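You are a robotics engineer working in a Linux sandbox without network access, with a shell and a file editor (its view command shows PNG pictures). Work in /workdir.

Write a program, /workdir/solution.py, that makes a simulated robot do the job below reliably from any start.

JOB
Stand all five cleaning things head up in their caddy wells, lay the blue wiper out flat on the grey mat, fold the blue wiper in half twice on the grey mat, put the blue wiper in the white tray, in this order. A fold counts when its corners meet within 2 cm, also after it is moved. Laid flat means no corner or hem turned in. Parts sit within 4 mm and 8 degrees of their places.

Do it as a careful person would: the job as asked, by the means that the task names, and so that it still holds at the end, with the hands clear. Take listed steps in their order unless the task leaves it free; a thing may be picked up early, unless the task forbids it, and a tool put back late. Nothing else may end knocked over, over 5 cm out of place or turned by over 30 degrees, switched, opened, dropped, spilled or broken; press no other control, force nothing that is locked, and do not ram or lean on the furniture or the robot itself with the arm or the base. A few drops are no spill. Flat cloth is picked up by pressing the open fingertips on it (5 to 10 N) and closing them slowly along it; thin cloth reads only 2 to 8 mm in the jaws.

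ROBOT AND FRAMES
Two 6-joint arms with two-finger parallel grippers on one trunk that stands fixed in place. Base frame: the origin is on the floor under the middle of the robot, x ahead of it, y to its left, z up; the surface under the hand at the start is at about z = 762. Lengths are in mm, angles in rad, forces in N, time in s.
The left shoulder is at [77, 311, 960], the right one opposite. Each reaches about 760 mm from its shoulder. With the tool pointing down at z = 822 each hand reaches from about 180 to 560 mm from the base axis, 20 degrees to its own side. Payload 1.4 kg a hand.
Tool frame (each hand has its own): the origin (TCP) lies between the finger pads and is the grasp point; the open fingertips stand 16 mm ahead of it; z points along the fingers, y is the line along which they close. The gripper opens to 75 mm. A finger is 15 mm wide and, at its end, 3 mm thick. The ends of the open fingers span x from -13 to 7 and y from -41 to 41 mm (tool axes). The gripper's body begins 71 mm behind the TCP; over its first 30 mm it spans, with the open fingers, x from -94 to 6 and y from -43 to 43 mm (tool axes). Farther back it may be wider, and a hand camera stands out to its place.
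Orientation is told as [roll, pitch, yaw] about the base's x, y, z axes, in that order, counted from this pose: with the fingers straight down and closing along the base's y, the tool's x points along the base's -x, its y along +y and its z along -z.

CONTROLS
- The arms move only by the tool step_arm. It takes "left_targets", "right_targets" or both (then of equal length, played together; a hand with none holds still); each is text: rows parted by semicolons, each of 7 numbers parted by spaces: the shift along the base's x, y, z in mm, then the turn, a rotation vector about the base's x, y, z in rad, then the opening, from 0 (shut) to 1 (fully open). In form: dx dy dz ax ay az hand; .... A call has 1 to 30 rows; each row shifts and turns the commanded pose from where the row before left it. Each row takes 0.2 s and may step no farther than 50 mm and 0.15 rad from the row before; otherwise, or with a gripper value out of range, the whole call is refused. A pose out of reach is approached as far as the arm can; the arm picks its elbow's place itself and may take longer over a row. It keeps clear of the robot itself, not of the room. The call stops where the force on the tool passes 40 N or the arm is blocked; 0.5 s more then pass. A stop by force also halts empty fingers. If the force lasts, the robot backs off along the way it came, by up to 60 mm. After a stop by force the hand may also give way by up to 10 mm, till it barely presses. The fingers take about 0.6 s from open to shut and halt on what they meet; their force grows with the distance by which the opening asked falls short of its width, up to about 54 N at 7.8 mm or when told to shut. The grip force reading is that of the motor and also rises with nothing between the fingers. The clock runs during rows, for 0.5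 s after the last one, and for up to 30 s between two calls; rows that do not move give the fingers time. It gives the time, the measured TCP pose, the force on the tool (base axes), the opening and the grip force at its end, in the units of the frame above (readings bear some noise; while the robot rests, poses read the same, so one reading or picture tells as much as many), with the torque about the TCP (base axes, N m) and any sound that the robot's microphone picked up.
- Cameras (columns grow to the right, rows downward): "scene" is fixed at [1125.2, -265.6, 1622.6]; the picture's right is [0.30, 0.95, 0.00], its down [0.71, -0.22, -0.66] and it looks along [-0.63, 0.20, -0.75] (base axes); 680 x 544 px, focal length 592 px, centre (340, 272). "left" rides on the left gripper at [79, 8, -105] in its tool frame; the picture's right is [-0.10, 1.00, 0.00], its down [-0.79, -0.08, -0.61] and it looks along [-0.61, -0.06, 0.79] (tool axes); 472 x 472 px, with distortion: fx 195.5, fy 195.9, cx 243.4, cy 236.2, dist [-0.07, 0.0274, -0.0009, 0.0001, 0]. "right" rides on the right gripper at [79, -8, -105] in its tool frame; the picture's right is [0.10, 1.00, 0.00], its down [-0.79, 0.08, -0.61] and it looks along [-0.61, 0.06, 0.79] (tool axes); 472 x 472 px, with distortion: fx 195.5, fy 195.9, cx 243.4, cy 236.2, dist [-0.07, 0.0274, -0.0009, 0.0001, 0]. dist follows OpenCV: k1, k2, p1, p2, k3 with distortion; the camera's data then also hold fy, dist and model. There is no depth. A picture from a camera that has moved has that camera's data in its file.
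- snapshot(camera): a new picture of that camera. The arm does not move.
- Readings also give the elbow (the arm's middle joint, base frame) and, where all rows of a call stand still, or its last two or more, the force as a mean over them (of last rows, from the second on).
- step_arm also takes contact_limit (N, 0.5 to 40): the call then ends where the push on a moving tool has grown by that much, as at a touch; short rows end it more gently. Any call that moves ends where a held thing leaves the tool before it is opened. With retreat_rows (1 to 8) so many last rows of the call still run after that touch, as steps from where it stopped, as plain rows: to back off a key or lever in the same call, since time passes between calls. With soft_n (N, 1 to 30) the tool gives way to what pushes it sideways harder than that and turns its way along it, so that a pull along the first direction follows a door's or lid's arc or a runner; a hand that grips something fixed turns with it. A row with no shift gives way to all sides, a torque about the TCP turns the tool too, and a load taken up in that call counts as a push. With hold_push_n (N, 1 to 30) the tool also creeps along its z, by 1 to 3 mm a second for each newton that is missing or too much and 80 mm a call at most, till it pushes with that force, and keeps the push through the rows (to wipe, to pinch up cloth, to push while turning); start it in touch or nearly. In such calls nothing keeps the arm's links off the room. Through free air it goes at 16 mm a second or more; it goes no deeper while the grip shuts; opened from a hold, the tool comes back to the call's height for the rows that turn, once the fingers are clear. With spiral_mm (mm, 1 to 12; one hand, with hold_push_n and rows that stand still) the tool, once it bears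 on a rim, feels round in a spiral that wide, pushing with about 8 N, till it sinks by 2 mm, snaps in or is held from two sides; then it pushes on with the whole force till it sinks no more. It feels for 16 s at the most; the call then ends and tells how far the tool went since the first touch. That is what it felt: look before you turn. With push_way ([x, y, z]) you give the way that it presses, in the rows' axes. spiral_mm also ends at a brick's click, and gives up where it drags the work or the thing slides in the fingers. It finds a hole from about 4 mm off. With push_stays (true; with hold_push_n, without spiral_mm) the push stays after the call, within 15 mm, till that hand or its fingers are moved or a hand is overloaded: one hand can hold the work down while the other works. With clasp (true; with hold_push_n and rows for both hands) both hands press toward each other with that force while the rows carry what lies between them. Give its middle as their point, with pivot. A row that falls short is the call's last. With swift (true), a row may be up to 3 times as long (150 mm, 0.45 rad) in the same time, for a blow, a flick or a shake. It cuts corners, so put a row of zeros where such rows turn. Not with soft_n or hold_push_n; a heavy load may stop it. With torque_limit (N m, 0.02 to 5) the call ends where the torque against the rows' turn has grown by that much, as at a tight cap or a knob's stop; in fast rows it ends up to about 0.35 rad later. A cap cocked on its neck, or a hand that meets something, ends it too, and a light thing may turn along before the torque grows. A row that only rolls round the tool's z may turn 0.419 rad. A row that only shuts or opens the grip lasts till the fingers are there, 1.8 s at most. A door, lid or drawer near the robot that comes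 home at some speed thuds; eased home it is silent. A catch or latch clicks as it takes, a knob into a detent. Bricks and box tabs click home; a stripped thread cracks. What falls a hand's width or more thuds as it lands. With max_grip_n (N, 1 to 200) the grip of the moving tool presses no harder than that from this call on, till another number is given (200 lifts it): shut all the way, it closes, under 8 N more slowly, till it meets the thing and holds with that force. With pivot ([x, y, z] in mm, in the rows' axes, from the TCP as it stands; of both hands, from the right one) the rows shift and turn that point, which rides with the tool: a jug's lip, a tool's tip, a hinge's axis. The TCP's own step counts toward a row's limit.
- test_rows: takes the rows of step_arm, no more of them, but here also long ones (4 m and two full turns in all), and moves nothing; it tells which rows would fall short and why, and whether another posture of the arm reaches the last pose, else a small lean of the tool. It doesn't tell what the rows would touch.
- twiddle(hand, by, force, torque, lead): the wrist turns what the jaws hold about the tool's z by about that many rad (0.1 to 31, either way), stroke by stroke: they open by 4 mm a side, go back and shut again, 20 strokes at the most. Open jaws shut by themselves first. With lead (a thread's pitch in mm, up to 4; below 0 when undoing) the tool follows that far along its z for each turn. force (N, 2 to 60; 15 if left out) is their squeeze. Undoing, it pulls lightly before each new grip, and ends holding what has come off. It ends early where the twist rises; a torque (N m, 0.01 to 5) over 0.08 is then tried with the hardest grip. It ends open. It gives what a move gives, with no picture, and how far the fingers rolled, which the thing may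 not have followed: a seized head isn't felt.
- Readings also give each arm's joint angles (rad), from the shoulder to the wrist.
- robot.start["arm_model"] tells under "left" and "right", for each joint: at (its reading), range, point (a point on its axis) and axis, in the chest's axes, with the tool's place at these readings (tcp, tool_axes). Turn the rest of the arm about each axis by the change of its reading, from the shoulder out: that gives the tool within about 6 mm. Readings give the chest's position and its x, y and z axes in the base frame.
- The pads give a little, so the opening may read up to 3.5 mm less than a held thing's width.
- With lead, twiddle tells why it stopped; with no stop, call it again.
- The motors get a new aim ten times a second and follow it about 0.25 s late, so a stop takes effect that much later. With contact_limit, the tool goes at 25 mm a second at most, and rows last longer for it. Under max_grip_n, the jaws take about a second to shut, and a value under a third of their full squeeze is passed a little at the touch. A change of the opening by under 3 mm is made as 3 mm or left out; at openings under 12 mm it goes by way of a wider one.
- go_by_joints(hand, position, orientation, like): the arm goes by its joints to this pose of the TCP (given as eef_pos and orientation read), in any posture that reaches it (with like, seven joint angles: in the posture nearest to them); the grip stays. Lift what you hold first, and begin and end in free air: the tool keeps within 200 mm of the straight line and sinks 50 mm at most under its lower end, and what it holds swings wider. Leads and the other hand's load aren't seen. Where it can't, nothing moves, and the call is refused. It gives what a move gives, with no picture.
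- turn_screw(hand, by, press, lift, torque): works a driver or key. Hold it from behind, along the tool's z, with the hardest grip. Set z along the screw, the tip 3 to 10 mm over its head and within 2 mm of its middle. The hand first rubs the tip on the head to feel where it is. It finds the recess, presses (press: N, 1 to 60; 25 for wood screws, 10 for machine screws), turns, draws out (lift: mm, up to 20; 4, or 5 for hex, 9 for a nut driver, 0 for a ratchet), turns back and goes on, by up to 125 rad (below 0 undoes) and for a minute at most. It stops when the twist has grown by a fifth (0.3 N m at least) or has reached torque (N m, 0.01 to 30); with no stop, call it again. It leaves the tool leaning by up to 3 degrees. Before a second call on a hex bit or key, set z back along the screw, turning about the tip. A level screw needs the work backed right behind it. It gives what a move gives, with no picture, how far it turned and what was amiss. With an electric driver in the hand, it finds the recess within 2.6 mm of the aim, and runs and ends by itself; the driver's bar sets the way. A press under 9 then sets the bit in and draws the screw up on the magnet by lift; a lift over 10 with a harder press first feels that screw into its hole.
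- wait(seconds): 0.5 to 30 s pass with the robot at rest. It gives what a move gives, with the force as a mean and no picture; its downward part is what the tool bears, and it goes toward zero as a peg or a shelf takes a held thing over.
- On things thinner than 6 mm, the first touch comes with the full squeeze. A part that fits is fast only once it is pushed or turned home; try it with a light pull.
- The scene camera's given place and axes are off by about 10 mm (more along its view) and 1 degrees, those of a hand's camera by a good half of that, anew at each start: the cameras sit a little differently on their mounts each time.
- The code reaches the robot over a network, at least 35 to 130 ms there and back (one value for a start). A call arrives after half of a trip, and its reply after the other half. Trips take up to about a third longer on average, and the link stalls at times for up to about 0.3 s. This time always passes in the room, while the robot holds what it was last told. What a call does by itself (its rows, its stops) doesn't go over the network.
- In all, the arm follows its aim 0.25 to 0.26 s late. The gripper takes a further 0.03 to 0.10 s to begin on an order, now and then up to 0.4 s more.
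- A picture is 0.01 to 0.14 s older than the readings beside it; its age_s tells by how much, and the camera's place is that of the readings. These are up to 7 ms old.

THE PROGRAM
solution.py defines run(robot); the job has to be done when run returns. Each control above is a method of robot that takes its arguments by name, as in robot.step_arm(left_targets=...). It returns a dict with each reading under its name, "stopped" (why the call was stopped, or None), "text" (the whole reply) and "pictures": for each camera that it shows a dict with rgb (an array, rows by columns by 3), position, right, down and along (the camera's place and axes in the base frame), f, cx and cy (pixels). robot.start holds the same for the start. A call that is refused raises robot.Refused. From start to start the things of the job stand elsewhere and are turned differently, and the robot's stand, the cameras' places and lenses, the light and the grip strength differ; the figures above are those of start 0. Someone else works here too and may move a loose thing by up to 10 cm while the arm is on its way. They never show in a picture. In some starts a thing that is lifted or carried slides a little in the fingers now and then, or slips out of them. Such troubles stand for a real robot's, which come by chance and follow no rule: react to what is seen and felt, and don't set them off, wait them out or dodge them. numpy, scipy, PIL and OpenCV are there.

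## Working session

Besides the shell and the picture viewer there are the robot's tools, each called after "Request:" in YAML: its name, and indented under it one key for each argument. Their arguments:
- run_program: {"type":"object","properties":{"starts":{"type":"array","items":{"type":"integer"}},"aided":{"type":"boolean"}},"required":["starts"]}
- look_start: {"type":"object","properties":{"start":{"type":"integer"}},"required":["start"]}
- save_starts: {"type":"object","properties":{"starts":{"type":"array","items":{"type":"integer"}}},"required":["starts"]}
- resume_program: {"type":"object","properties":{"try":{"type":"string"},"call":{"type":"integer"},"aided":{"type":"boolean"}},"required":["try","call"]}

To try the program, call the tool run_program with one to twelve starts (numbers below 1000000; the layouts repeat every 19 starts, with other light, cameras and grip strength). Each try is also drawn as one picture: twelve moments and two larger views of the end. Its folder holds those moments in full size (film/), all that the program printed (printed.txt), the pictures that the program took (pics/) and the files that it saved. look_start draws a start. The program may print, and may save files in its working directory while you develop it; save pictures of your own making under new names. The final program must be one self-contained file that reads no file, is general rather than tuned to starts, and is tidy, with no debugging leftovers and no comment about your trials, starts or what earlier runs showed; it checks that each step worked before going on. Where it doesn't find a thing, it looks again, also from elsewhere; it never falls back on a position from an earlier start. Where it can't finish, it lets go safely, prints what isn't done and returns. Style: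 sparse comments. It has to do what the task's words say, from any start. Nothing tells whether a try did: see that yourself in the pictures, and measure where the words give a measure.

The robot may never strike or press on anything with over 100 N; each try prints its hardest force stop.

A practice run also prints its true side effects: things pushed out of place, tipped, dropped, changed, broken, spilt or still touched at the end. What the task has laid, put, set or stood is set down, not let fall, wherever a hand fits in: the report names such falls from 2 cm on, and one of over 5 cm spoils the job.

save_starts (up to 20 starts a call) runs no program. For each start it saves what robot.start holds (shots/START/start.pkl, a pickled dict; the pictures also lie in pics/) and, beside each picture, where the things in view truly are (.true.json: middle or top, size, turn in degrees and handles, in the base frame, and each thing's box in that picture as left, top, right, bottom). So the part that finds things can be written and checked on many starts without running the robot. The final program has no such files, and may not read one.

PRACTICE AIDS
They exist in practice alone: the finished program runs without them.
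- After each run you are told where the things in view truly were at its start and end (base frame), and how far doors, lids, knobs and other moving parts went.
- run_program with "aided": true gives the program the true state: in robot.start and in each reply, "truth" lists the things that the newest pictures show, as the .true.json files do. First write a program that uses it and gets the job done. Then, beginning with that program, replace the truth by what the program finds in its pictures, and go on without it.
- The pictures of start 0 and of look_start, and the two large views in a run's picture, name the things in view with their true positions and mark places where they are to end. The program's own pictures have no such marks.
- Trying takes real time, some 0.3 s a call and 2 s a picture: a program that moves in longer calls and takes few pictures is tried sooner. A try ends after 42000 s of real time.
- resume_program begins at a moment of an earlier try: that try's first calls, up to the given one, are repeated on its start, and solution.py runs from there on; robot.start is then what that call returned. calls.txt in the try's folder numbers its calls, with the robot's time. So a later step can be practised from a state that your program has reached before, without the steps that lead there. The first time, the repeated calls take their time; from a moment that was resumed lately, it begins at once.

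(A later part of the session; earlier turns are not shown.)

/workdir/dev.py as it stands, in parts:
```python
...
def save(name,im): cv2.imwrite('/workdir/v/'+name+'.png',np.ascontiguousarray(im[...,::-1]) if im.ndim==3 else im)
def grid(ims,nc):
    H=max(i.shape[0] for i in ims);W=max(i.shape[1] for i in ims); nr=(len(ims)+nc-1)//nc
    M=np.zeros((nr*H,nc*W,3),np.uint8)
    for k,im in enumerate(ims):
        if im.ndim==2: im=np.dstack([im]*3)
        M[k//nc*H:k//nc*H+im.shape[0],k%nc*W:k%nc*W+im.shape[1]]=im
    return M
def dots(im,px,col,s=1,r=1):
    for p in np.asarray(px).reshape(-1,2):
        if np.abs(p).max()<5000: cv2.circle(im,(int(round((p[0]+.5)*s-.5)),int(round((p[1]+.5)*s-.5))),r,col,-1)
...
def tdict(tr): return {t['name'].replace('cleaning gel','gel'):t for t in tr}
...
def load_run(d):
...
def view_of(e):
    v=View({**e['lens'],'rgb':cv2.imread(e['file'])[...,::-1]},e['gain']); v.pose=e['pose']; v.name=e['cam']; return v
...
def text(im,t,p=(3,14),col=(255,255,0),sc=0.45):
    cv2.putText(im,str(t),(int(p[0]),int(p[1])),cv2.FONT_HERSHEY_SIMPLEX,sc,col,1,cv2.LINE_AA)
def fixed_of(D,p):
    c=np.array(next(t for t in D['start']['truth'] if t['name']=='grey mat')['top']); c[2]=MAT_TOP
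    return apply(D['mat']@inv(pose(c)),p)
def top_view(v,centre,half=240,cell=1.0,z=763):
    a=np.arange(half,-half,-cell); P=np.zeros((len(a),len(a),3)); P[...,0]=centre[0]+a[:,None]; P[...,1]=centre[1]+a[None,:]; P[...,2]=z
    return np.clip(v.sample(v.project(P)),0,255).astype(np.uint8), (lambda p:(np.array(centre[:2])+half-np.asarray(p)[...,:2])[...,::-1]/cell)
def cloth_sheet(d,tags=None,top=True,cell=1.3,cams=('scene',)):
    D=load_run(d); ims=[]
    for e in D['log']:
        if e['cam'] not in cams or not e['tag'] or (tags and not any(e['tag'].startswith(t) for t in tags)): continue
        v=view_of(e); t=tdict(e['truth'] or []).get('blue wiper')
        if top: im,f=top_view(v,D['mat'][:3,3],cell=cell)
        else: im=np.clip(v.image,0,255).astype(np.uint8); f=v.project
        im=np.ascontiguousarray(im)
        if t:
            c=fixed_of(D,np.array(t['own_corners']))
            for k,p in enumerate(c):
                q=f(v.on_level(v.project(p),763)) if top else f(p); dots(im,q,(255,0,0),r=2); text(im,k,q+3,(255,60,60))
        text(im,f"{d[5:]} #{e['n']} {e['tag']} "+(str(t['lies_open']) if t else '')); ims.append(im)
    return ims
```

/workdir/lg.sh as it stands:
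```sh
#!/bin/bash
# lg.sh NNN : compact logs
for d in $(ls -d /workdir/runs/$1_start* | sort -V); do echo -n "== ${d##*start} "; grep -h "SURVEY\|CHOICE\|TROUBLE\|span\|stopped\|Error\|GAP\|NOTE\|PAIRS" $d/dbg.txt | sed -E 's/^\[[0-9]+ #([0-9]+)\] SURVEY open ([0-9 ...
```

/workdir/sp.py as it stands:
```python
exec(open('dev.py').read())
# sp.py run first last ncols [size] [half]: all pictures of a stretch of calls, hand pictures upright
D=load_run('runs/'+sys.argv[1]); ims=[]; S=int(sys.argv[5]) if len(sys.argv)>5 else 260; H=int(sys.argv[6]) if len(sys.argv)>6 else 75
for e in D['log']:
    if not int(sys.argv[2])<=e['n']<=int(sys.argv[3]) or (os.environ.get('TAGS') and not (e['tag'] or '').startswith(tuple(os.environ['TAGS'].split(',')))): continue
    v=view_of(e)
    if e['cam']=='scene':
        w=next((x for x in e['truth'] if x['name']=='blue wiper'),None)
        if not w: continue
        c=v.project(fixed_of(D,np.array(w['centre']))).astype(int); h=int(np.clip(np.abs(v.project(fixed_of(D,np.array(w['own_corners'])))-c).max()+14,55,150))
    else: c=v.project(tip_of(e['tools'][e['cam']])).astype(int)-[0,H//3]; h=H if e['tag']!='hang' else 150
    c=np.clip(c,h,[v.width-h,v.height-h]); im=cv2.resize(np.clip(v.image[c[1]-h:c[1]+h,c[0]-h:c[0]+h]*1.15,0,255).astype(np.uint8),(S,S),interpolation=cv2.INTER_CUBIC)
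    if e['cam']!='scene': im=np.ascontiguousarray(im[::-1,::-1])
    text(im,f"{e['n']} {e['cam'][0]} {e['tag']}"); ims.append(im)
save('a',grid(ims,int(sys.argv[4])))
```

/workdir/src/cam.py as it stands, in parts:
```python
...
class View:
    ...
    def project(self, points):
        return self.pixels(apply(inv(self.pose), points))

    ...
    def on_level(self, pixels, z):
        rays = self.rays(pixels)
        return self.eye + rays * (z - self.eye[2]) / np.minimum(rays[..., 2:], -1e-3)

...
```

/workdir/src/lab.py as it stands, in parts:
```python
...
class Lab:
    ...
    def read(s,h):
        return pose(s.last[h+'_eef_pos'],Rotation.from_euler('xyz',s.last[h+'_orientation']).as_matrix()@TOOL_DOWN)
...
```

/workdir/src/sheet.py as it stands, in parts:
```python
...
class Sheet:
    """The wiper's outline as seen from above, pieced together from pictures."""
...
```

Request:
run_program:
  starts: [0,1,2,3,4,5,6,8,9,11,12,15]
  aided: true

```text
start 0: the program ran to its end; ended at 608 s after 369 calls; force stops 0; side effects: none; picture: runs/056_start0/film.png
truly, at the start (base frame, mm): cleaning caddy middle [390.0, 441.0, 778.0], turned -166.0 degrees; alcohol dispenser middle [415.0, 206.0, 806.0], turned 11.0 degrees; swab tube middle [405.0, 326.0, 803.0], turned 45.0 degrees; flux pen middle [266.0, 281.0, 767.0], turned 1.0 degrees; board brush middle [335.0, 279.0, 776.0], turned 3.0 degrees; cleaning gel bottle middle [536.0, 252.0, 804.0], turned 68.0 degrees; blue wiper middle [356.0, -339.0, 783.0], its own corners [[290.0, -286.0, 769.0], [348.0, -405.0, 761.0], [368.0, -409.0, 761.0], [383.0, -223.0, 763.0]], 27% lying open; grey mat top [455.0, -50.0, 762.0], turned -90.0 degrees; wiper tray top [600.0, -375.0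, 764.0], turned -90.0 degrees; white tray middle [600.0, -375.0, 772.0], turned -90.0 degrees
truly, at the end (base frame, mm): cleaning caddy middle [390.0, 441.0, 778.0], turned -166.0 degrees; alcohol dispenser middle [415.0, 206.0, 806.0], turned 11.0 degrees; swab tube middle [405.0, 326.0, 803.0], turned 45.0 degrees; flux pen middle [266.0, 281.0, 767.0], turned 1.0 degrees; board brush middle [335.0, 279.0, 776.0], turned 3.0 degrees; cleaning gel bottle middle [536.0, 252.0, 804.0], turned 68.0 degrees; blue wiper middle [380.0, -9.0, 767.0], its own corners [[363.0, -144.0, 763.0], [493.0, -124.0, 766.0], [438.0, 164.0, 762.0], [429.0, 107.0, 766.0]], 55% lying open; grey mat top [455.0, -50.0, 762.0], turned -90.0 degrees; wiper tray top [600.0, -375.0, 764.0], turned -90.0 degrees; white tray middle [600.0, -375.0, 772.0], turned -90.0 degrees
EXCEPTION

start 1: the program ran to its end; ended at 120 s after 71 calls; force stops 0; side effects: none; picture: runs/056_start1/film.png
truly, at the start (base frame, mm): cleaning caddy middle [528.0, 207.0, 779.0], turned 106.0 degrees; alcohol dispenser middle [410.0, 150.0, 806.0], turned -85.0 degrees; swab tube middle [412.0, 240.0, 803.0], turned -127.0 degrees; flux pen middle [236.0, 288.0, 767.0], turned 164.0 degrees; board brush middle [334.0, 226.0, 776.0], turned 0.0 degrees; cleaning gel bottle middle [347.0, 129.0, 804.0], turned -113.0 degrees; blue wiper middle [314.0, -441.0, 784.0], its own corners [[269.0, -379.0, 762.0], [291.0, -492.0, 772.0], [319.0, -508.0, 761.0], [362.0, -343.0, 761.0]], 23% lying open; grey mat top [455.0, -100.0, 762.0], turned -90.0 degrees; wiper tray top [635.0, -425.0, 764.0], turned -83.0 degrees; white tray middle [635.0, -425.0, 772.0], turned -83.0 degrees
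truly, at the end (base frame, mm): cleaning caddy middle [528.0, 207.0, 779.0], turned 106.0 degrees; alcohol dispenser middle [410.0, 150.0, 806.0], turned -85.0 degrees; swab tube middle [412.0, 240.0, 803.0], turned -127.0 degrees; flux pen middle [236.0, 288.0, 767.0], turned 164.0 degrees; board brush middle [334.0, 226.0, 776.0], turned 0.0 degrees; cleaning gel bottle middle [347.0, 129.0, 804.0], turned -113.0 degrees; blue wiper middle [314.0, -441.0, 784.0], its own corners [[269.0, -379.0, 762.0], [291.0, -492.0, 772.0], [319.0, -508.0, 761.0], [362.0, -343.0, 761.0]], 23% lying open; grey mat top [455.0, -100.0, 762.0], turned -90.0 degrees; wiper tray top [635.0, -425.0, 764.0], turned -83.0 degrees; white tray middle [635.0, -425.0, 772.0], turned -83.0 degrees
EXCEPTION

start 2: the program ran to its end; ended at 500 s after 312 calls; force stops 0; side effects: none; picture: runs/056_start2/film.png
truly, at the start (base frame, mm): cleaning caddy middle [511.0, 219.0, 779.0], turned 111.0 degrees; alcohol dispenser middle [398.0, 198.0, 806.0], turned 71.0 degrees; swab tube middle [390.0, 267.0, 803.0], turned -8.0 degrees; flux pen middle [243.0, 273.0, 777.0], turned -3.0 degrees; board brush middle [286.0, 275.0, 776.0], turned 0.0 degrees; cleaning gel bottle middle [275.0, 395.0, 804.0], turned 141.0 degrees; blue wiper middle [301.0, -392.0, 778.0], its own corners [[234.0, -342.0, 761.0], [266.0, -470.0, 788.0], [317.0, -462.0, 772.0], [351.0, -276.0, 761.0]], 30% lying open; grey mat top [405.0, -50.0, 762.0], turned -90.0 degrees; wiper tray top [571.0, -380.0, 764.0], turned -95.0 degrees; white tray middle [571.0, -380.0, 772.0], turned -95.0 degrees
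truly, at the end (base frame, mm): cleaning caddy middle [511.0, 219.0, 779.0], turned 111.0 degrees; alcohol dispenser middle [398.0, 198.0, 806.0], turned 71.0 degrees; swab tube middle [390.0, 267.0, 803.0], turned -8.0 degrees; flux pen middle [243.0, 273.0, 777.0], turned -3.0 degrees; board brush middle [286.0, 275.0, 776.0], turned 0.0 degrees; cleaning gel bottle middle [275.0, 395.0, 804.0], turned 141.0 degrees; blue wiper middle [355.0, -79.0, 765.0], its own corners [[359.0, -215.0, 779.0], [433.0, -222.0, 781.0], [479.0, 59.0, 763.0], [362.0, 67.0, 768.0]], 66% lying open; grey mat top [405.0, -50.0, 762.0], turned -90.0 degrees; wiper tray top [571.0, -380.0, 764.0], turned -95.0 degrees; white tray middle [571.0, -380.0, 772.0], turned -95.0 degrees; white plastic bag middle [631.0, 560.0, 788.0]
EXCEPTION

start 3: the program ran to its end; ended at 347 s after 228 calls; force stops 0; side effects: none; picture: runs/056_start3/film.png
truly, at the start (base frame, mm): cleaning caddy middle [514.0, 508.0, 778.0], turned 103.0 degrees; alcohol dispenser middle [524.0, 282.0, 806.0], turned -141.0 degrees; swab tube middle [414.0, 513.0, 803.0], turned -1.0 degrees; flux pen middle [347.0, 408.0, 767.0], turned 15.0 degrees; board brush middle [293.0, 379.0, 776.0], turned 3.0 degrees; cleaning gel bottle middle [409.0, 344.0, 804.0], turned 85.0 degrees; blue wiper middle [289.0, -260.0, 779.0], its own corners [[230.0, -208.0, 761.0], [260.0, -343.0, 761.0], [331.0, -325.0, 774.0], [337.0, -153.0, 761.0]], 27% lying open; grey mat top [405.0, 50.0, 762.0], turned -90.0 degrees; wiper tray top [628.0, -277.0, 764.0], turned -88.0 degrees
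truly, at the end (base frame, mm): cleaning caddy middle [514.0, 508.0, 778.0], turned 103.0 degrees; alcohol dispenser middle [524.0, 282.0, 806.0], turned -141.0 degrees; swab tube middle [414.0, 513.0, 803.0], turned -1.0 degrees; flux pen middle [347.0, 408.0, 767.0], turned 15.0 degrees; board brush middle [293.0, 379.0, 776.0], turned 3.0 degrees; cleaning gel bottle middle [409.0, 344.0, 804.0], turned 85.0 degrees; blue wiper middle [378.0, 8.0, 764.0], its own corners [[447.0, 153.0, 763.0], [448.0, 152.0, 763.0], [443.0, -140.0, 764.0], [444.0, -138.0, 763.0]], 49% lying open; grey mat top [405.0, 50.0, 762.0], turned -90.0 degrees; wiper tray top [628.0, -277.0, 764.0], turned -88.0 degrees; white tray middle [628.0, -277.0, 772.0], turned -88.0 degrees; bench wiper middle [849.0, 201.0, 763.0], its own corners [[1036.0, 56.0, 763.0], [993.0, 377.0, 765.0], [673.0, 340.0, 763.0], [715.0, 20.0, 764.0]], 100% lying open
EXCEPTION

start 4: the program ran to its end; ended at 301 s after 191 calls; force stops 0; side effects: none; picture: runs/056_start4/film.png
truly, at the start (base frame, mm): cleaning caddy middle [582.0, 373.0, 778.0], turned -88.0 degrees; alcohol dispenser middle [486.0, 301.0, 806.0], turned -71.0 degrees; swab tube middle [470.0, 513.0, 803.0], turned -132.0 degrees; flux pen middle [312.0, 366.0, 767.0], turned -5.0 degrees; board brush middle [386.0, 376.0, 776.0], turned 0.0 degrees; cleaning gel bottle middle [720.0, 378.0, 804.0], turned -149.0 degrees; blue wiper middle [402.0, -250.0, 780.0], its own corners [[353.0, -205.0, 762.0], [352.0, -314.0, 782.0], [437.0, -320.0, 772.0], [475.0, -178.0, 761.0]], 25% lying open; grey mat top [505.0, 50.0, 762.0], turned -90.0 degrees; wiper tray top [668.0, -266.0, 764.0], turned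 -86.0 degrees
truly, at the end (base frame, mm): cleaning caddy middle [582.0, 373.0, 778.0], turned -88.0 degrees; alcohol dispenser middle [486.0, 301.0, 806.0], turned -71.0 degrees; swab tube middle [470.0, 513.0, 803.0], turned -132.0 degrees; flux pen middle [312.0, 366.0, 767.0], turned -5.0 degrees; board brush middle [386.0, 376.0, 776.0], turned 0.0 degrees; cleaning gel bottle middle [720.0, 378.0, 804.0], turned -149.0 degrees; blue wiper middle [398.0, 24.0, 764.0], its own corners [[470.0, 165.0, 763.0], [471.0, 170.0, 764.0], [468.0, -118.0, 763.0], [464.0, -122.0, 763.0]], 51% lying open; grey mat top [505.0, 50.0, 762.0], turned -90.0 degrees; wiper tray top [668.0, -266.0, 764.0], turned -86.0 degrees; white tray middle [668.0, -266.0, 772.0], turned -86.0 degrees
EXCEPTION

start 5: the program ran to its end; ended at 321 s after 210 calls; force stops 0; side effects: none; picture: runs/056_start5/film.png
truly, at the start (base frame, mm): cleaning caddy middle [617.0, 363.0, 778.0], turned 118.0 degrees; alcohol dispenser middle [532.0, 200.0, 808.0], turned 84.0 degrees; swab tube middle [348.0, 455.0, 803.0], turned -98.0 degrees; flux pen middle [433.0, 408.0, 767.0], turned 12.0 degrees; board brush middle [386.0, 326.0, 776.0], turned 0.0 degrees; cleaning gel bottle middle [488.0, 325.0, 804.0], turned 19.0 degrees; blue wiper middle [406.0, -305.0, 781.0], its own corners [[349.0, -243.0, 763.0], [373.0, -376.0, 776.0], [420.0, -378.0, 782.0], [451.0, -212.0, 761.0]], 26% lying open; grey mat top [505.0, 0.0, 762.0], turned -90.0 degrees; wiper tray top [650.0, -325.0, 764.0], turned -90.0 degrees
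truly, at the end (base frame, mm): cleaning caddy middle [617.0, 363.0, 778.0], turned 118.0 degrees; alcohol dispenser middle [532.0, 200.0, 808.0], turned 84.0 degrees; swab tube middle [348.0, 455.0, 803.0], turned -98.0 degrees; flux pen middle [433.0, 408.0, 767.0], turned 12.0 degrees; board brush middle [386.0, 326.0, 776.0], turned 0.0 degrees; cleaning gel bottle middle [488.0, 325.0, 804.0], turned 19.0 degrees; blue wiper middle [401.0, -35.0, 764.0], its own corners [[477.0, 109.0, 763.0], [478.0, 106.0, 763.0], [468.0, -183.0, 764.0], [463.0, -182.0, 763.0]], 51% lying open; grey mat top [505.0, 0.0, 762.0], turned -90.0 degrees; wiper tray top [650.0, -325.0, 764.0], turned -90.0 degrees; white tray middle [650.0, -325.0, 772.0], turned -90.0 degrees
EXCEPTION

start 6: the program ran to its end; ended at 468 s after 300 calls; force stops 0; side effects: none; picture: runs/056_start6/film.png
truly, at the start (base frame, mm): cleaning caddy middle [584.0, 328.0, 778.0], turned 80.0 degrees; alcohol dispenser middle [381.0, 247.0, 806.0], turned -101.0 degrees; swab tube middle [445.0, 327.0, 803.0], turned 67.0 degrees; flux pen middle [197.0, 372.0, 768.0], turned -179.0 degrees; board brush middle [283.0, 325.0, 776.0], turned -1.0 degrees; cleaning gel bottle middle [290.0, 440.0, 804.0], turned 176.0 degrees; blue wiper middle [300.0, -296.0, 782.0], its own corners [[245.0, -243.0, 761.0], [271.0, -364.0, 768.0], [300.0, -360.0, 782.0], [360.0, -226.0, 760.0]], 27% lying open; grey mat top [405.0, 0.0, 762.0], turned -90.0 degrees; wiper tray top [564.0, -329.0, 764.0], turned -85.0 degrees; white plastic bag middle [631.0, 610.0, 788.0]
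truly, at the end (base frame, mm): cleaning caddy middle [584.0, 328.0, 778.0], turned 80.0 degrees; alcohol dispenser middle [381.0, 247.0, 806.0], turned -101.0 degrees; swab tube middle [445.0, 327.0, 803.0], turned 67.0 degrees; flux pen middle [197.0, 372.0, 768.0], turned -179.0 degrees; board brush middle [283.0, 325.0, 776.0], turned -1.0 degrees; cleaning gel bottle middle [290.0, 440.0, 804.0], turned 176.0 degrees; blue wiper middle [373.0, -15.0, 764.0], its own corners [[440.0, 130.0, 763.0], [445.0, 129.0, 763.0], [445.0, -156.0, 768.0], [426.0, -148.0, 764.0]], 51% lying open; grey mat top [405.0, 0.0, 762.0], turned -90.0 degrees; wiper tray top [564.0, -329.0, 764.0], turned -85.0 degrees; white tray middle [564.0, -329.0, 772.0], turned -85.0 degrees; bench wiper middle [849.0, 151.0, 763.0], its own corners [[1036.0, 6.0, 763.0], [993.0, 327.0, 765.0], [673.0, 290.0, 763.0], [715.0, -30.0, 764.0]], 100% lying open
EXCEPTION

start 8: the program ran to its end; ended at 720 s after 457 calls; force stops 0; side effects: none; picture: runs/056_start8/film.png
truly, at the start (base frame, mm): cleaning caddy middle [611.0, 398.0, 778.0], turned -58.0 degrees; alcohol dispenser middle [416.0, 303.0, 806.0], turned -81.0 degrees; swab tube middle [417.0, 563.0, 803.0], turned -175.0 degrees; flux pen middle [265.0, 374.0, 767.0], turned 3.0 degrees; board brush middle [339.0, 380.0, 776.0], turned 4.0 degrees; cleaning gel bottle middle [345.0, 492.0, 804.0], turned 33.0 degrees; blue wiper middle [346.0, -326.0, 778.0], its own corners [[289.0, -260.0, 761.0], [323.0, -385.0, 763.0], [345.0, -394.0, 788.0], [391.0, -211.0, 761.0]], 28% lying open; grey mat top [455.0, 50.0, 762.0], turned -90.0 degrees; wiper tray top [631.0, -288.0, 764.0], turned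 -89.0 degrees
truly, at the end (base frame, mm): cleaning caddy middle [611.0, 398.0, 778.0], turned -58.0 degrees; alcohol dispenser middle [416.0, 303.0, 806.0], turned -81.0 degrees; swab tube middle [417.0, 563.0, 803.0], turned -175.0 degrees; flux pen middle [265.0, 374.0, 767.0], turned 3.0 degrees; board brush middle [339.0, 380.0, 776.0], turned 4.0 degrees; cleaning gel bottle middle [345.0, 492.0, 804.0], turned 33.0 degrees; blue wiper middle [379.0, 24.0, 764.0], its own corners [[452.0, -121.0, 764.0], [444.0, 169.0, 763.0], [445.0, 172.0, 764.0], [448.0, -116.0, 773.0]], 50% lying open; grey mat top [455.0, 50.0, 762.0], turned -90.0 degrees; wiper tray top [631.0, -288.0, 764.0], turned -89.0 degrees; white tray middle [631.0, -288.0, 772.0], turned -89.0 degrees
EXCEPTION

start 9: the program ran to its end; ended at 263 s after 173 calls; force stops 0; side effects: none; picture: runs/056_start9/film.png
truly, at the start (base frame, mm): cleaning caddy middle [579.0, 476.0, 778.0], turned 77.0 degrees; alcohol dispenser middle [437.0, 350.0, 806.0], turned -117.0 degrees; swab tube middle [455.0, 484.0, 803.0], turned -92.0 degrees; flux pen middle [294.0, 432.0, 777.0], turned 0.0 degrees; board brush middle [336.0, 426.0, 776.0], turned 0.0 degrees; cleaning gel bottle middle [435.0, 537.0, 804.0], turned -179.0 degrees; blue wiper middle [342.0, -263.0, 778.0], its own corners [[303.0, -215.0, 766.0], [286.0, -331.0, 761.0], [356.0, -329.0, 803.0], [406.0, -142.0, 761.0]], 32% lying open; grey mat top [455.0, 100.0, 762.0], turned -90.0 degrees; wiper tray top [611.0, -238.0, 764.0], turned -89.0 degrees
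truly, at the end (base frame, mm): cleaning caddy middle [579.0, 476.0, 778.0], turned 77.0 degrees; alcohol dispenser middle [437.0, 350.0, 806.0], turned -117.0 degrees; swab tube middle [455.0, 484.0, 803.0], turned -92.0 degrees; flux pen middle [294.0, 432.0, 777.0], turned 0.0 degrees; board brush middle [336.0, 426.0, 776.0], turned 0.0 degrees; cleaning gel bottle middle [435.0, 537.0, 804.0], turned -179.0 degrees; blue wiper middle [369.0, 1.0, 764.0], its own corners [[438.0, 144.0, 763.0], [439.0, 145.0, 763.0], [442.0, -142.0, 761.0], [438.0, -142.0, 761.0]], 49% lying open; grey mat top [455.0, 100.0, 762.0], turned -90.0 degrees; wiper tray top [611.0, -238.0, 764.0], turned -89.0 degrees; white tray middle [611.0, -238.0, 772.0], turned -89.0 degrees
EXCEPTION

start 11: the program ran to its end; ended at 339 s after 215 calls; force stops 0; side effects: none; picture: runs/056_start11/film.png
truly, at the start (base frame, mm): cleaning caddy middle [492.0, 382.0, 778.0], turned 67.0 degrees; alcohol dispenser middle [364.0, 257.0, 806.0], turned -100.0 degrees; swab tube middle [304.0, 431.0, 803.0], turned -24.0 degrees; flux pen middle [219.0, 330.0, 767.0], turned 1.0 degrees; board brush middle [283.0, 328.0, 776.0], turned 0.0 degrees; cleaning gel bottle middle [333.0, 349.0, 804.0], turned -27.0 degrees; blue wiper middle [271.0, -345.0, 782.0], its own corners [[197.0, -320.0, 761.0], [282.0, -421.0, 776.0], [302.0, -406.0, 780.0], [289.0, -250.0, 762.0]], 27% lying open; grey mat top [405.0, 0.0, 762.0], turned -90.0 degrees; wiper tray top [629.0, -331.0, 764.0], turned -85.0 degrees; white tray middle [629.0, -331.0, 772.0], turned -85.0 degrees
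truly, at the end (base frame, mm): cleaning caddy middle [492.0, 382.0, 778.0], turned 67.0 degrees; alcohol dispenser middle [364.0, 257.0, 806.0], turned -100.0 degrees; swab tube middle [304.0, 431.0, 803.0], turned -24.0 degrees; flux pen middle [219.0, 330.0, 767.0], turned 1.0 degrees; board brush middle [283.0, 328.0, 776.0], turned 0.0 degrees; cleaning gel bottle middle [333.0, 349.0, 804.0], turned -27.0 degrees; blue wiper middle [376.0, -1.0, 764.0], its own corners [[446.0, 141.0, 764.0], [447.0, -145.0, 764.0], [446.0, -149.0, 763.0], [442.0, 141.0, 763.0]], 49% lying open; grey mat top [405.0, 0.0, 762.0], turned -90.0 degrees; wiper tray top [629.0, -331.0, 764.0], turned -85.0 degrees; white tray middle [629.0, -331.0, 772.0], turned -85.0 degrees; bench wiper middle [849.0, 151.0, 763.0], its own corners [[1036.0, 6.0, 763.0], [993.0, 327.0, 765.0], [673.0, 290.0, 763.0], [715.0, -30.0, 764.0]], 100% lying open
EXCEPTION

start 12: the program ran to its end; ended at 413 s after 250 calls; force stops 0; side effects: none; picture: runs/056_start12/film.png
truly, at the start (base frame, mm): cleaning caddy middle [523.0, 305.0, 778.0], turned 11.0 degrees; alcohol dispenser middle [367.0, 309.0, 806.0], turned -94.0 degrees; swab tube middle [335.0, 511.0, 803.0], turned 27.0 degrees; flux pen middle [207.0, 398.0, 767.0], turned 1.0 degrees; board brush middle [283.0, 380.0, 776.0], turned 1.0 degrees; cleaning gel bottle middle [512.0, 434.0, 804.0], turned -21.0 degrees; blue wiper middle [291.0, -291.0, 780.0], its own corners [[228.0, -257.0, 761.0], [277.0, -384.0, 767.0], [318.0, -355.0, 779.0], [305.0, -166.0, 761.0]], 27% lying open; grey mat top [405.0, 50.0, 762.0], turned -90.0 degrees; wiper tray top [582.0, -269.0, 764.0], turned -82.0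 degrees; white tray middle [582.0, -269.0, 772.0], turned -82.0 degrees
truly, at the end (base frame, mm): cleaning caddy middle [523.0, 305.0, 778.0], turned 11.0 degrees; alcohol dispenser middle [367.0, 309.0, 806.0], turned -94.0 degrees; swab tube middle [335.0, 511.0, 803.0], turned 27.0 degrees; flux pen middle [207.0, 398.0, 767.0], turned 1.0 degrees; board brush middle [283.0, 380.0, 776.0], turned 1.0 degrees; cleaning gel bottle middle [512.0, 434.0, 804.0], turned -21.0 degrees; blue wiper middle [389.0, 12.0, 764.0], its own corners [[466.0, -131.0, 764.0], [462.0, -135.0, 764.0], [457.0, 156.0, 763.0], [455.0, 153.0, 769.0]], 51% lying open; grey mat top [405.0, 50.0, 762.0], turned -90.0 degrees; wiper tray top [582.0, -269.0, 764.0], turned -82.0 degrees; white tray middle [582.0, -269.0, 772.0], turned -82.0 degrees; bench wiper middle [849.0, 201.0, 763.0], its own corners [[1036.0, 56.0, 763.0], [993.0, 377.0, 765.0], [673.0, 340.0, 763.0], [715.0, 20.0, 764.0]], 100% lying open
EXCEPTION

start 15: the program ran to its end; ended at 321 s after 208 calls; force stops 0; side effects: none; picture: runs/056_start15/film.png
truly, at the start (base frame, mm): cleaning caddy middle [617.0, 395.0, 778.0], turned 130.0 degrees; alcohol dispenser middle [475.0, 301.0, 806.0], turned 15.0 degrees; swab tube middle [408.0, 381.0, 803.0], turned -45.0 degrees; flux pen middle [239.0, 391.0, 768.0], turned -177.0 degrees; board brush middle [336.0, 375.0, 776.0], turned 0.0 degrees; cleaning gel bottle middle [382.0, 292.0, 804.0], turned -23.0 degrees; blue wiper middle [341.0, -325.0, 781.0], its own corners [[267.0, -278.0, 763.0], [291.0, -400.0, 771.0], [373.0, -373.0, 772.0], [370.0, -211.0, 761.0]], 28% lying open; grey mat top [455.0, 50.0, 762.0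], turned -90.0 degrees; wiper tray top [669.0, -261.0, 764.0], turned -88.0 degrees
truly, at the end (base frame, mm): cleaning caddy middle [617.0, 395.0, 778.0], turned 130.0 degrees; alcohol dispenser middle [475.0, 301.0, 806.0], turned 15.0 degrees; swab tube middle [408.0, 381.0, 803.0], turned -45.0 degrees; flux pen middle [239.0, 391.0, 768.0], turned -177.0 degrees; board brush middle [336.0, 375.0, 776.0], turned 0.0 degrees; cleaning gel bottle middle [382.0, 292.0, 804.0], turned -23.0 degrees; blue wiper middle [379.0, 17.0, 763.0], its own corners [[442.0, -134.0, 763.0], [451.0, 161.0, 763.0], [450.0, 165.0, 763.0], [448.0, -126.0, 763.0]], 52% lying open; grey mat top [455.0, 50.0, 762.0], turned -90.0 degrees; wiper tray top [669.0, -261.0, 764.0], turned -88.0 degrees; white tray middle [669.0, -261.0, 772.0], turned -88.0 degrees
EXCEPTION
```

```bash
cd /workdir; tail -5 runs/056_start3/dbg.txt | cut -c1-300; ./lg.sh 056 | sed -E 's/tip \[[^]]*\] miss ([0-9]+) \[\[[^s]*section[^c]*caught ([0-9.]+) \[\[[^a-z]*/c\2 /g' | cut -c1-1500
```

```text
    ~~~~~~~~~~^^^^^^^^^^^^^^^^^^^^^^^^^^^^^^^^^^^^^^
  File "solution.py", line 901, in travel
    raise Trouble(f"there is no room for the {arm.side} arm")
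<run_path>.Trouble: there is no room for the right arm

== 0 |#54 0.27 drag [3] [1] r1.9 c0.0 c2.2 s277 |#121 0.55 hems [2.1, 4.0, 9.1] hem [2 1] [2. 19] TROUBLE the hands can't get at the blue wiper l reach 0.32 0/8 j3 beam 27 room 27 alcohol dispenser apart 86 |#128 0.55 hems [1.3, 1.5, 2.4] drag [2] [1] r2.2 c2.2 s337 |#176 0.53 hems [2.1, 5.5, 6.1] |#177 0.53 hems [1.6, 1.8, 1.9] drag [0] [2] r2.2 c2.6 s295 |#224 0.35 hems [6.0, 6.5, 7.0] |#225 0.35 drag [2] [32] r2.6 c1.9 s284 |#273 0.33 hems [3.8, 6.5, 6.6] |#274 0.33 drag [0] [3] r1.9 c1.9 s280 c0.0 c7.8 s277 |#368 0.55 hems [1.3, 8.5, 8.6] |#369 0.55 
== 1 |#51 0.23 drag [3] [2] TROUBLE the hands can't get at the blue wiper r reach 0.13 20/21 j5 beam 24 room 24 alcohol dispenser apart 499 |#55 0.23 drag [3] [2] TROUBLE the hands can't get at the blue wiper r reach 0.08 19/20 j5 beam 40 room 40 alcohol dispenser apart 500 |#59 0.23 drag [3] [3] TROUBLE the hands can't get at the blue wiper r reach 0.13 20/21 j5 beam 36 room 36 alcohol dispenser apart 500 |#63 0.23 drag [0] [67] TROUBLE the hands can't get at the blue wiper r reach 0.29 0/16 j3 beam 28 room 28 alcohol dispenser apart 500 |#67 0.23 drag [3] [2] TROUBLE the hands can't get at the blue wiper r reach 0.13 20/21 j5 beam 33 room 33 alcohol dispenser apart 500 |#71 0.23 
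== 2 |#54 0.3 drag [3] [8] r2.1 c1.7 s312 |#103 0.62 hems [3.0, 5.0, 7.2] |#104 0.62 hems [1.4, 2.0, 2.7] drag [1] [30] r1.7 c1.7 s319 |#151 0.58 hems [0.9, 8.1, 9.6] hem [0 3] [2. 2] r1.7 l1.9 s221 |#180 0.97 flaws 4 3 [12.  2.  2.  1] [18.  2.  3.  0] true [26.  4.  3.  5] |#198 0.97 flaws 7 3 [14.  2.  3.  1] [18.  1.  3.  1] true [27.  3.  3.  6] r1.7 l1.9 s270 |#236 0.68 turned 1 18 turned 2 7 |#251 0.68 hems [4.6, 4.8, 6.4] |#252 0.68 hems [0.9, 4.3] hem [3 0] [91. 87] r1.9 l2.3 s220 |#282 0.65 hems [0.4, 3.0, 3.0] hem [3 0] [86. 85] r2.1 l2.5 s217 |#312 0.66 
== 3 |#54 0.27 drag [3] [4] r1.8 c0.0 c0.0 c1.8 s314 |#139 0.61 hems [0.9, 6.8, 9.1] hem [2 1] [2. 2] r1.8 l1.8 s219 |#169 0.98 flaws 12 3 [9. 2. 4. 1] [9. 1. 4. 1] true [11.  5.  4.  6] |#186 0.98 flaws 11 3 [8. 1. 4. 1] [8. 2. 4. 1] true [10.  5.  4.  7] r1.8 l1.8 s269 |#224 0.49 half [1. 2] xy [1. 2] sides [143. 292. 152. 292] [5. 2. 2. 7. 3. 4] 
== 4 |#54 0.25 drag [3] [24] r2.0 c1.7 s296 |#102 0.62 hems [0.7, 6.2, 7.5] hem [2 1] [1. 5] r2.0 l1.7 s219 |#133 0.95 flaws 15 7 [14.  0.  4.  1] [3. 1. 5. 1] true [6. 4. 2. 3] |#150 0.96 flaws 12 6 [14.  1.  5.  1] [2. 1. 5. 1] true [2. 4. 2. 3] r1.7 l2.3 s281 |#187 0.51 half [5. 6] xy [5. 6] sides [145. 286. 156. 297] [9. 5. 2. 2. 1. 7] 
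== 5 |#54 0.26 drag [3] [2] r2.9 c1.6 s304 |#103 0.65 hems [1.0, 6.5, 9.2] hem [2 1] [2. 4] r1.8 l2.2 s219 |#132 0.98 flaws 19 10 [6. 4. 6. 1] [7. 5. 3. 1] true [5. 10. 12.  4] hems [1.0, 1.3] hem [0 3] [2. 1] r1.8 l1.8 s216 |#169 1.0 flaws 9 6 [5. 2. 2. 1] [2. 4. 0. 1] true [2. 3. 7. 5] r1.8 l1.8 s275 |#206 0.51 half [3. 5] xy [3. 5] sides [150. 292. 149. 293] [3. 7. 1. 2. 2. 0] 
== 6 |#54 0.27 drag [3] [21] r2.0 c1.7 s313 |#103 0.68 hems [1.0, 6.6] hem [2 1] [4. 2] r1.7 l2.0 s220 |#131 0.95 flaws 13 6 [4. 2. 5. 2] [9. 1. 7. 1] true [9. 8. 9. 7] |#148 0.95 flaws 18 7 [5. 2. 6. 2] [10.  2.  8.  1] true [11.  8.  8.  8] hems [1.1, 2.1] hem [2 1] [5. 4] r1.7 l1.4 s221 |#186 0.97 flaws 12 5 [6. 2. 1. 3] [9. 1. 3. 2] true [10.  7.  6.  7] |#203 0.97 flaws 16 6 [5. 2. 1. 2] [10.  2.  6.  2] true [9.  9. 14.  8] hems [0.6, 1.7] hem [2 1] [4. 9] r1.7 l1.4 s222 |#240 0.97 flaws 11 5 [6. 2. 0. 2] [9. 1. 3. 1] true [8. 7. 5. 8] |#258 0.96 flaws 13 5 [7. 3. 0. 2] [10.  1.  3.  3] true [9. 7. 5. 9] r1.7 l1.7 s276 |#296 0.51 half [5. 21] xy [5. 21] sides [147. 282. 151. 294] [12.  3.  1.  7.  0.  6] 
== 8 |#54 0.28 drag [3] [3] r2.5 c2.1 s280 c2.3 s286 |#130 0.36 hems [3.4] |#131 0.36 drag [1] [2] r2.3 c2.1 s227 c2.1 s232 TROUBLE there is no room to lay the blue wiper down r reach 0.16 0/15 j2 beam 49 room 49 alcohol dispenser; l reach 0.40 0/15 j2 beam 62 room 62 alcoh |#202 0.24 drag [3] [1] r2.1 c0.0 c3.9 s281 |#270 0.58 hems [0.9, 8.7, 11.2] hem [0 1] [2. 2] r1.8 l1.8 s219 |#299 0.98 flaws 13 5 [17.  3.  2.  2] [16.  6.  3.  4] true [25.  5. 11.  7] |#316 0.97 flaws 14 5 [18.  4.  3.  2] [17.  5.  5.  4] true [25.  4. 13.  8] r1.8 l1.8 s267 |#353 0.68 turned 1 14 turned 2 3 |#368 0.68 hems [2.3, 6.1] hem [3 2] [11.  1] r1.8 l1.8 s218 |#397 0.98 flaws 11 3 [3. 10.  6.  6] [2. 10.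  4.  3] true [3. 18.  8.  3] |#415 0.97 flaws 12 4 [3. 6. 6. 6] [2. 3. 3. 4] true [3. 12. 11.  3] r1.8 l1.8 s277 |#453 0.5 half [11.  3] xy [6. 3] sides [142. 292. 151. 295] [5. 3. 3. 3. 4. 7] 
== 9 |#54 0.32 drag [3] [4] r2.0 c1.6 s296 |#101 0.6 hems [1.1, 5.2] hem [2 1] [4. 2] r1.6 l2.0 s219 |#132 0.97 flaws 10 4 [7. 2. 4. 5] [5. 0. 4. 1] true [5. 7. 3. 3] r2.0 l2.0 s281 |#169 0.49 half [1. 4] xy [1. 4] sides [144. 283. 147. 300] [11.  4.  2.  1.  3.  7] 
== 11 |#54 0.27 drag [2] [70] r1.7 c2.2 s276 c1.9 s290 |#127 0.69 hems [2.0, 4.9, 8.8] hem [1 0] [2. 9] r1.9 l1.9 s218 |#157 0.97 flaws 11 6 [5. 1. 4. 5] [2.  0.  3. 10] true [3.  3.  6. 11] |#174 0.97 flaws 10 6 [4. 1. 5. 4] [3. 1. 3. 7] true [3. 3. 6. 9] r1.9 l1.9 s270 |#211 0.49 half [4. 4] xy [4. 4] sides [140. 289. 146. 291] [7. 5. 2. 2. 4. 7] 
== 12 |#54 0.27 drag [3] [86] r2.7 c1.9 s346 |#103 0.59 hems [3.2, 6.6] |#104 0.59 hems [2.7, 2.8, 3.7] drag [1] [2] r2.1 c2.1 s307 |#154 0.61 hems [1.4, 7.5, 9.5] hem [0 3] [3. 10] r1.7 l1.9 s220 |#184 0.96 flaws 11 6 [13.  1. 10.  2] [4. 1. 6. 1] true [5.  3. 11.  5] |#208 0.97 flaws 11 4 [7. 1. 9. 2] [5. 1. 6. 2] true [6.  2. 10.  5] r1.7 l1.9 s276 |#246 0.51 half [6. 7] xy [6. 4] sides [142. 289. 147. 294] [5. 7. 2. 4. 3. 3] 
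== 15 |#54 0.28 drag [3] [6] r1.8 c2.2 s301 |#102 0.54 hems [3.0, 8.0, 8.1] hem [0 1] [3. 4] r1.8 l1.8 s220 |#131 0.96 flaws 17 6 [5. 1. 5. 4] [5. 2. 5. 3] true [5. 9. 3. 7] hems [0.6, 0.7] hem [2 3] [1. 1] r1.8 l1.8 s220 |#168 0.99 flaws 11 4 [4. 1. 2. 1] [5. 2. 2. 1] true [4. 10.  2.  4] r1.8 l1.8 s268 |#204 0.52 half [10.  4] xy [10.  4] sides [145. 298. 143. 292] [4.  5.  2. 10.  2.  2] 
```

```bash
cd /workdir; rm -f v/a.png; cat > sv3.py <<'EOF'
exec(open('dev.py').read())
# sv3.py ncols cell run:n,n,n run:n ... : top views of the given surveys (n = call numbers; 'a' = all), with corners found
ims=[]; cell=float(sys.argv[2])
for a in sys.argv[3:]:
    run,ns=a.split(':'); run=run.replace('_','_start'); D=load_run('runs/'+run)
    for e in D['log']:
        if e['cam']!='scene' or (e['tag']!='survey' if ns=='a' else str(e['n']) not in ns.split(',')): continue
        v=view_of(e)
        try: S=Sheet(v)
        except Trouble: continue
        im,f=top_view(v,S.middle,half=int(os.environ.get('H',215)),cell=cell); im=np.ascontiguousarray(np.clip(im*1.15,0,255).astype(np.uint8))
        for c in S.corners: cv2.circle(im,tuple(int(x) for x in f(c.point)),4,(255,255,0),1,cv2.LINE_AA)
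        for p in e.get('marks',[]): cv2.circle(im,tuple(int(x) for x in f(p)),8,(0,255,0),1,cv2.LINE_AA)
        t=tdict(e['truth'] or []).get('blue wiper')
        if t:
            for k,p in enumerate(fixed_of(D,np.array(t['own_corners']))): q=f(v.on_level(v.project(p),763)); dots(im,q,(255,0,0),r=2); text(im,k,q+3,(255,60,60),0.4)
        text(im,f"{run.split('start')[1]} #{e['n']} {t['lies_open'] if t else ''}"); ims.append(im)
save('a',grid(ims,int(sys.argv[1])))
EOF
python3 sv3.py 7 1.75 056_0:121,176,224,273,368 056_2:103,151,180,198,236,251,282 056_8:130,202,270,299,316,353,368,397 056_12:54,103,154 056_15:102 056_11:54,127 056_1:51 056_6:258
```

```text
(no output)
```

View /workdir/v/a.png

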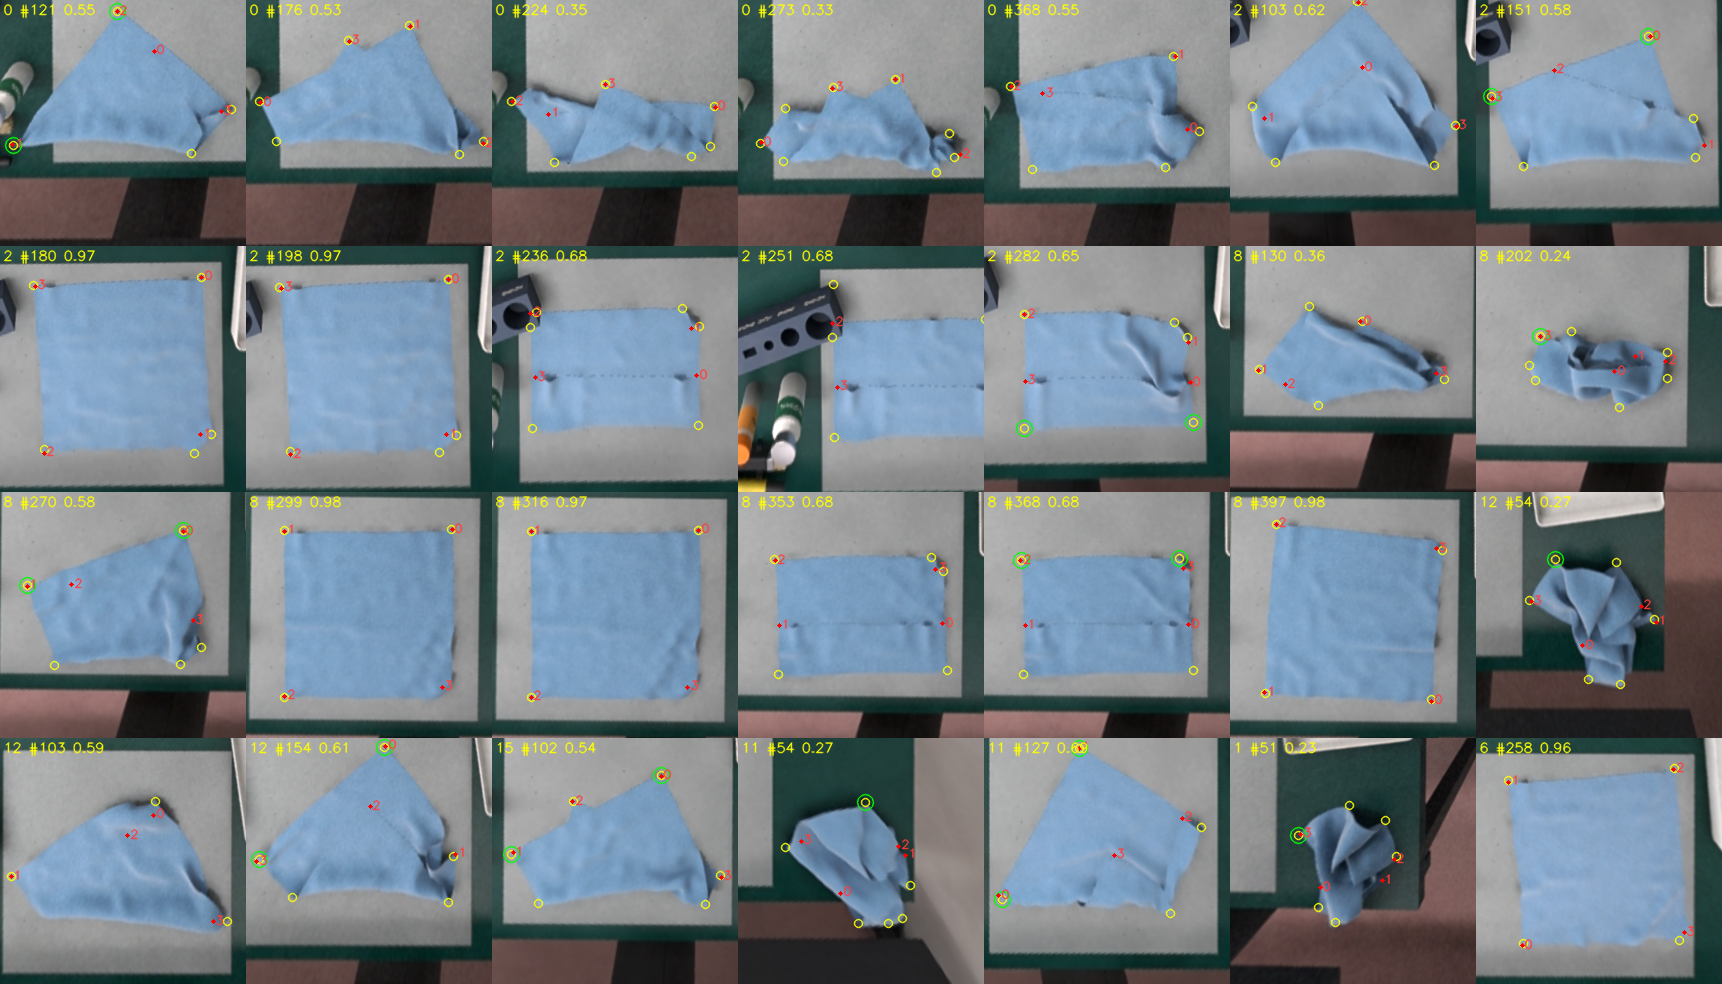

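```bash
cd /workdir; rm -f v/a.png; python3 sp.py 056_start2 236 251 7 240 60; cp v/a.png /tmp/a1.png; python3 sp.py 056_start8 353 397 7 240 60; python3 -c "
import cv2,numpy as np
a=cv2.imread('/tmp/a1.png');b=cv2.imread('/workdir/v/a.png');cv2.imwrite('/workdir/v/a.png',np.vstack([a,b[:720]]))"; grep -h "SURVEY\|ironed" runs/056_start2/dbg.txt | sed -n 5,10p | cut -c1-200;  grep -h "SURVEY\|ironed" runs/056_start8/dbg.txt | sed -n 6,14p | cut -c1-200
```

```text
[300 #180] SURVEY open 0.97 area 0.99 misfit [ 8. 10. 12.  2.  2.  1.] quad [288. 297. 292. 286.] D [276. 410. 292. 275. 389. 288.] z [2. 2. 5. 2.] top 773.0
[325 #195] ironed [7.4 8.9 3.2] [2.5 2.  6.7]
[329 #198] SURVEY open 0.97 area 0.99 misfit [ 8.  4. 14.  2.  3.  1.] quad [286. 296. 293. 286.] D [272. 410. 292. 274. 387. 288.] z [2. 2. 5. 2.] top 772.0
[385 #236] SURVEY open 0.68 area 0.69 misfit [92.  7.  1. 22. 20.  1.] quad [292. 202. 292. 203.] D [ 95. 310. 282. 278. 286. 110.] z [ 3. 14.  2.  4.] top 775.0
[406 #248] ironed [-2.3  7.4  3.5] [-1.2  0.4  4.7]
[411 #251] SURVEY open 0.68 area 0.68 misfit [93.  7.  1. 20. 19.  0.] quad [292. 201. 292. 202.] D [106. 310. 282. 287. 298. 110.] z [ 3. 19.  2.  4.] top 780.0
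[483 #299] SURVEY open 0.98 area 0.99 misfit [ 7.  3. 17.  3.  2.  2.] quad [289. 291. 296. 287.] D [293. 414. 276. 289. 388. 277.] z [2. 2. 2. 2.] top 772.0
[505 #313] ironed [7.9 8.7 2.8] [1.6 1.7 5.2]
[510 #316] SURVEY open 0.97 area 0.98 misfit [ 7.  4. 18.  4.  3.  2.] quad [287. 290. 297. 287.] D [293. 414. 275. 289. 386. 275.] z [2. 2. 2. 2.] top 774.0
[562 #353] SURVEY open 0.68 area 0.69 misfit [94.  5.  2. 15.  6.  2.] quad [292. 200. 290. 206.] D [286. 313. 101. 114. 294. 282.] z [ 7.  4.  4. 15.] top 776.0
[581 #365] ironed [-2.9  7.2  2.2] [2.5 3.5 5.4]
[586 #368] SURVEY open 0.68 area 0.69 misfit [96.  6.  2. 14.  7.  2.] quad [292. 198. 290. 207.] D [286. 313. 104. 114. 299. 286.] z [ 8.  4.  4. 16.] top 777.0
[629 #397] SURVEY open 0.98 area 0.99 misfit [14.  3.  3. 10.  6.  6.] quad [291. 280. 293. 299.] D [292. 412. 270. 295. 394. 283.] z [2. 2. 3. 8.] top 774.0
[652 #412] ironed [-1.6  2.3  3.2] [-5.6 -1.   5.8]
[657 #415] SURVEY open 0.97 area 0.99 misfit [15.  3.  3.  6.  6.  6.] quad [291. 279. 292. 300.] D [292. 411. 275. 296. 405. 292.] z [ 2.  2.  3. 10.] top 775.0
```

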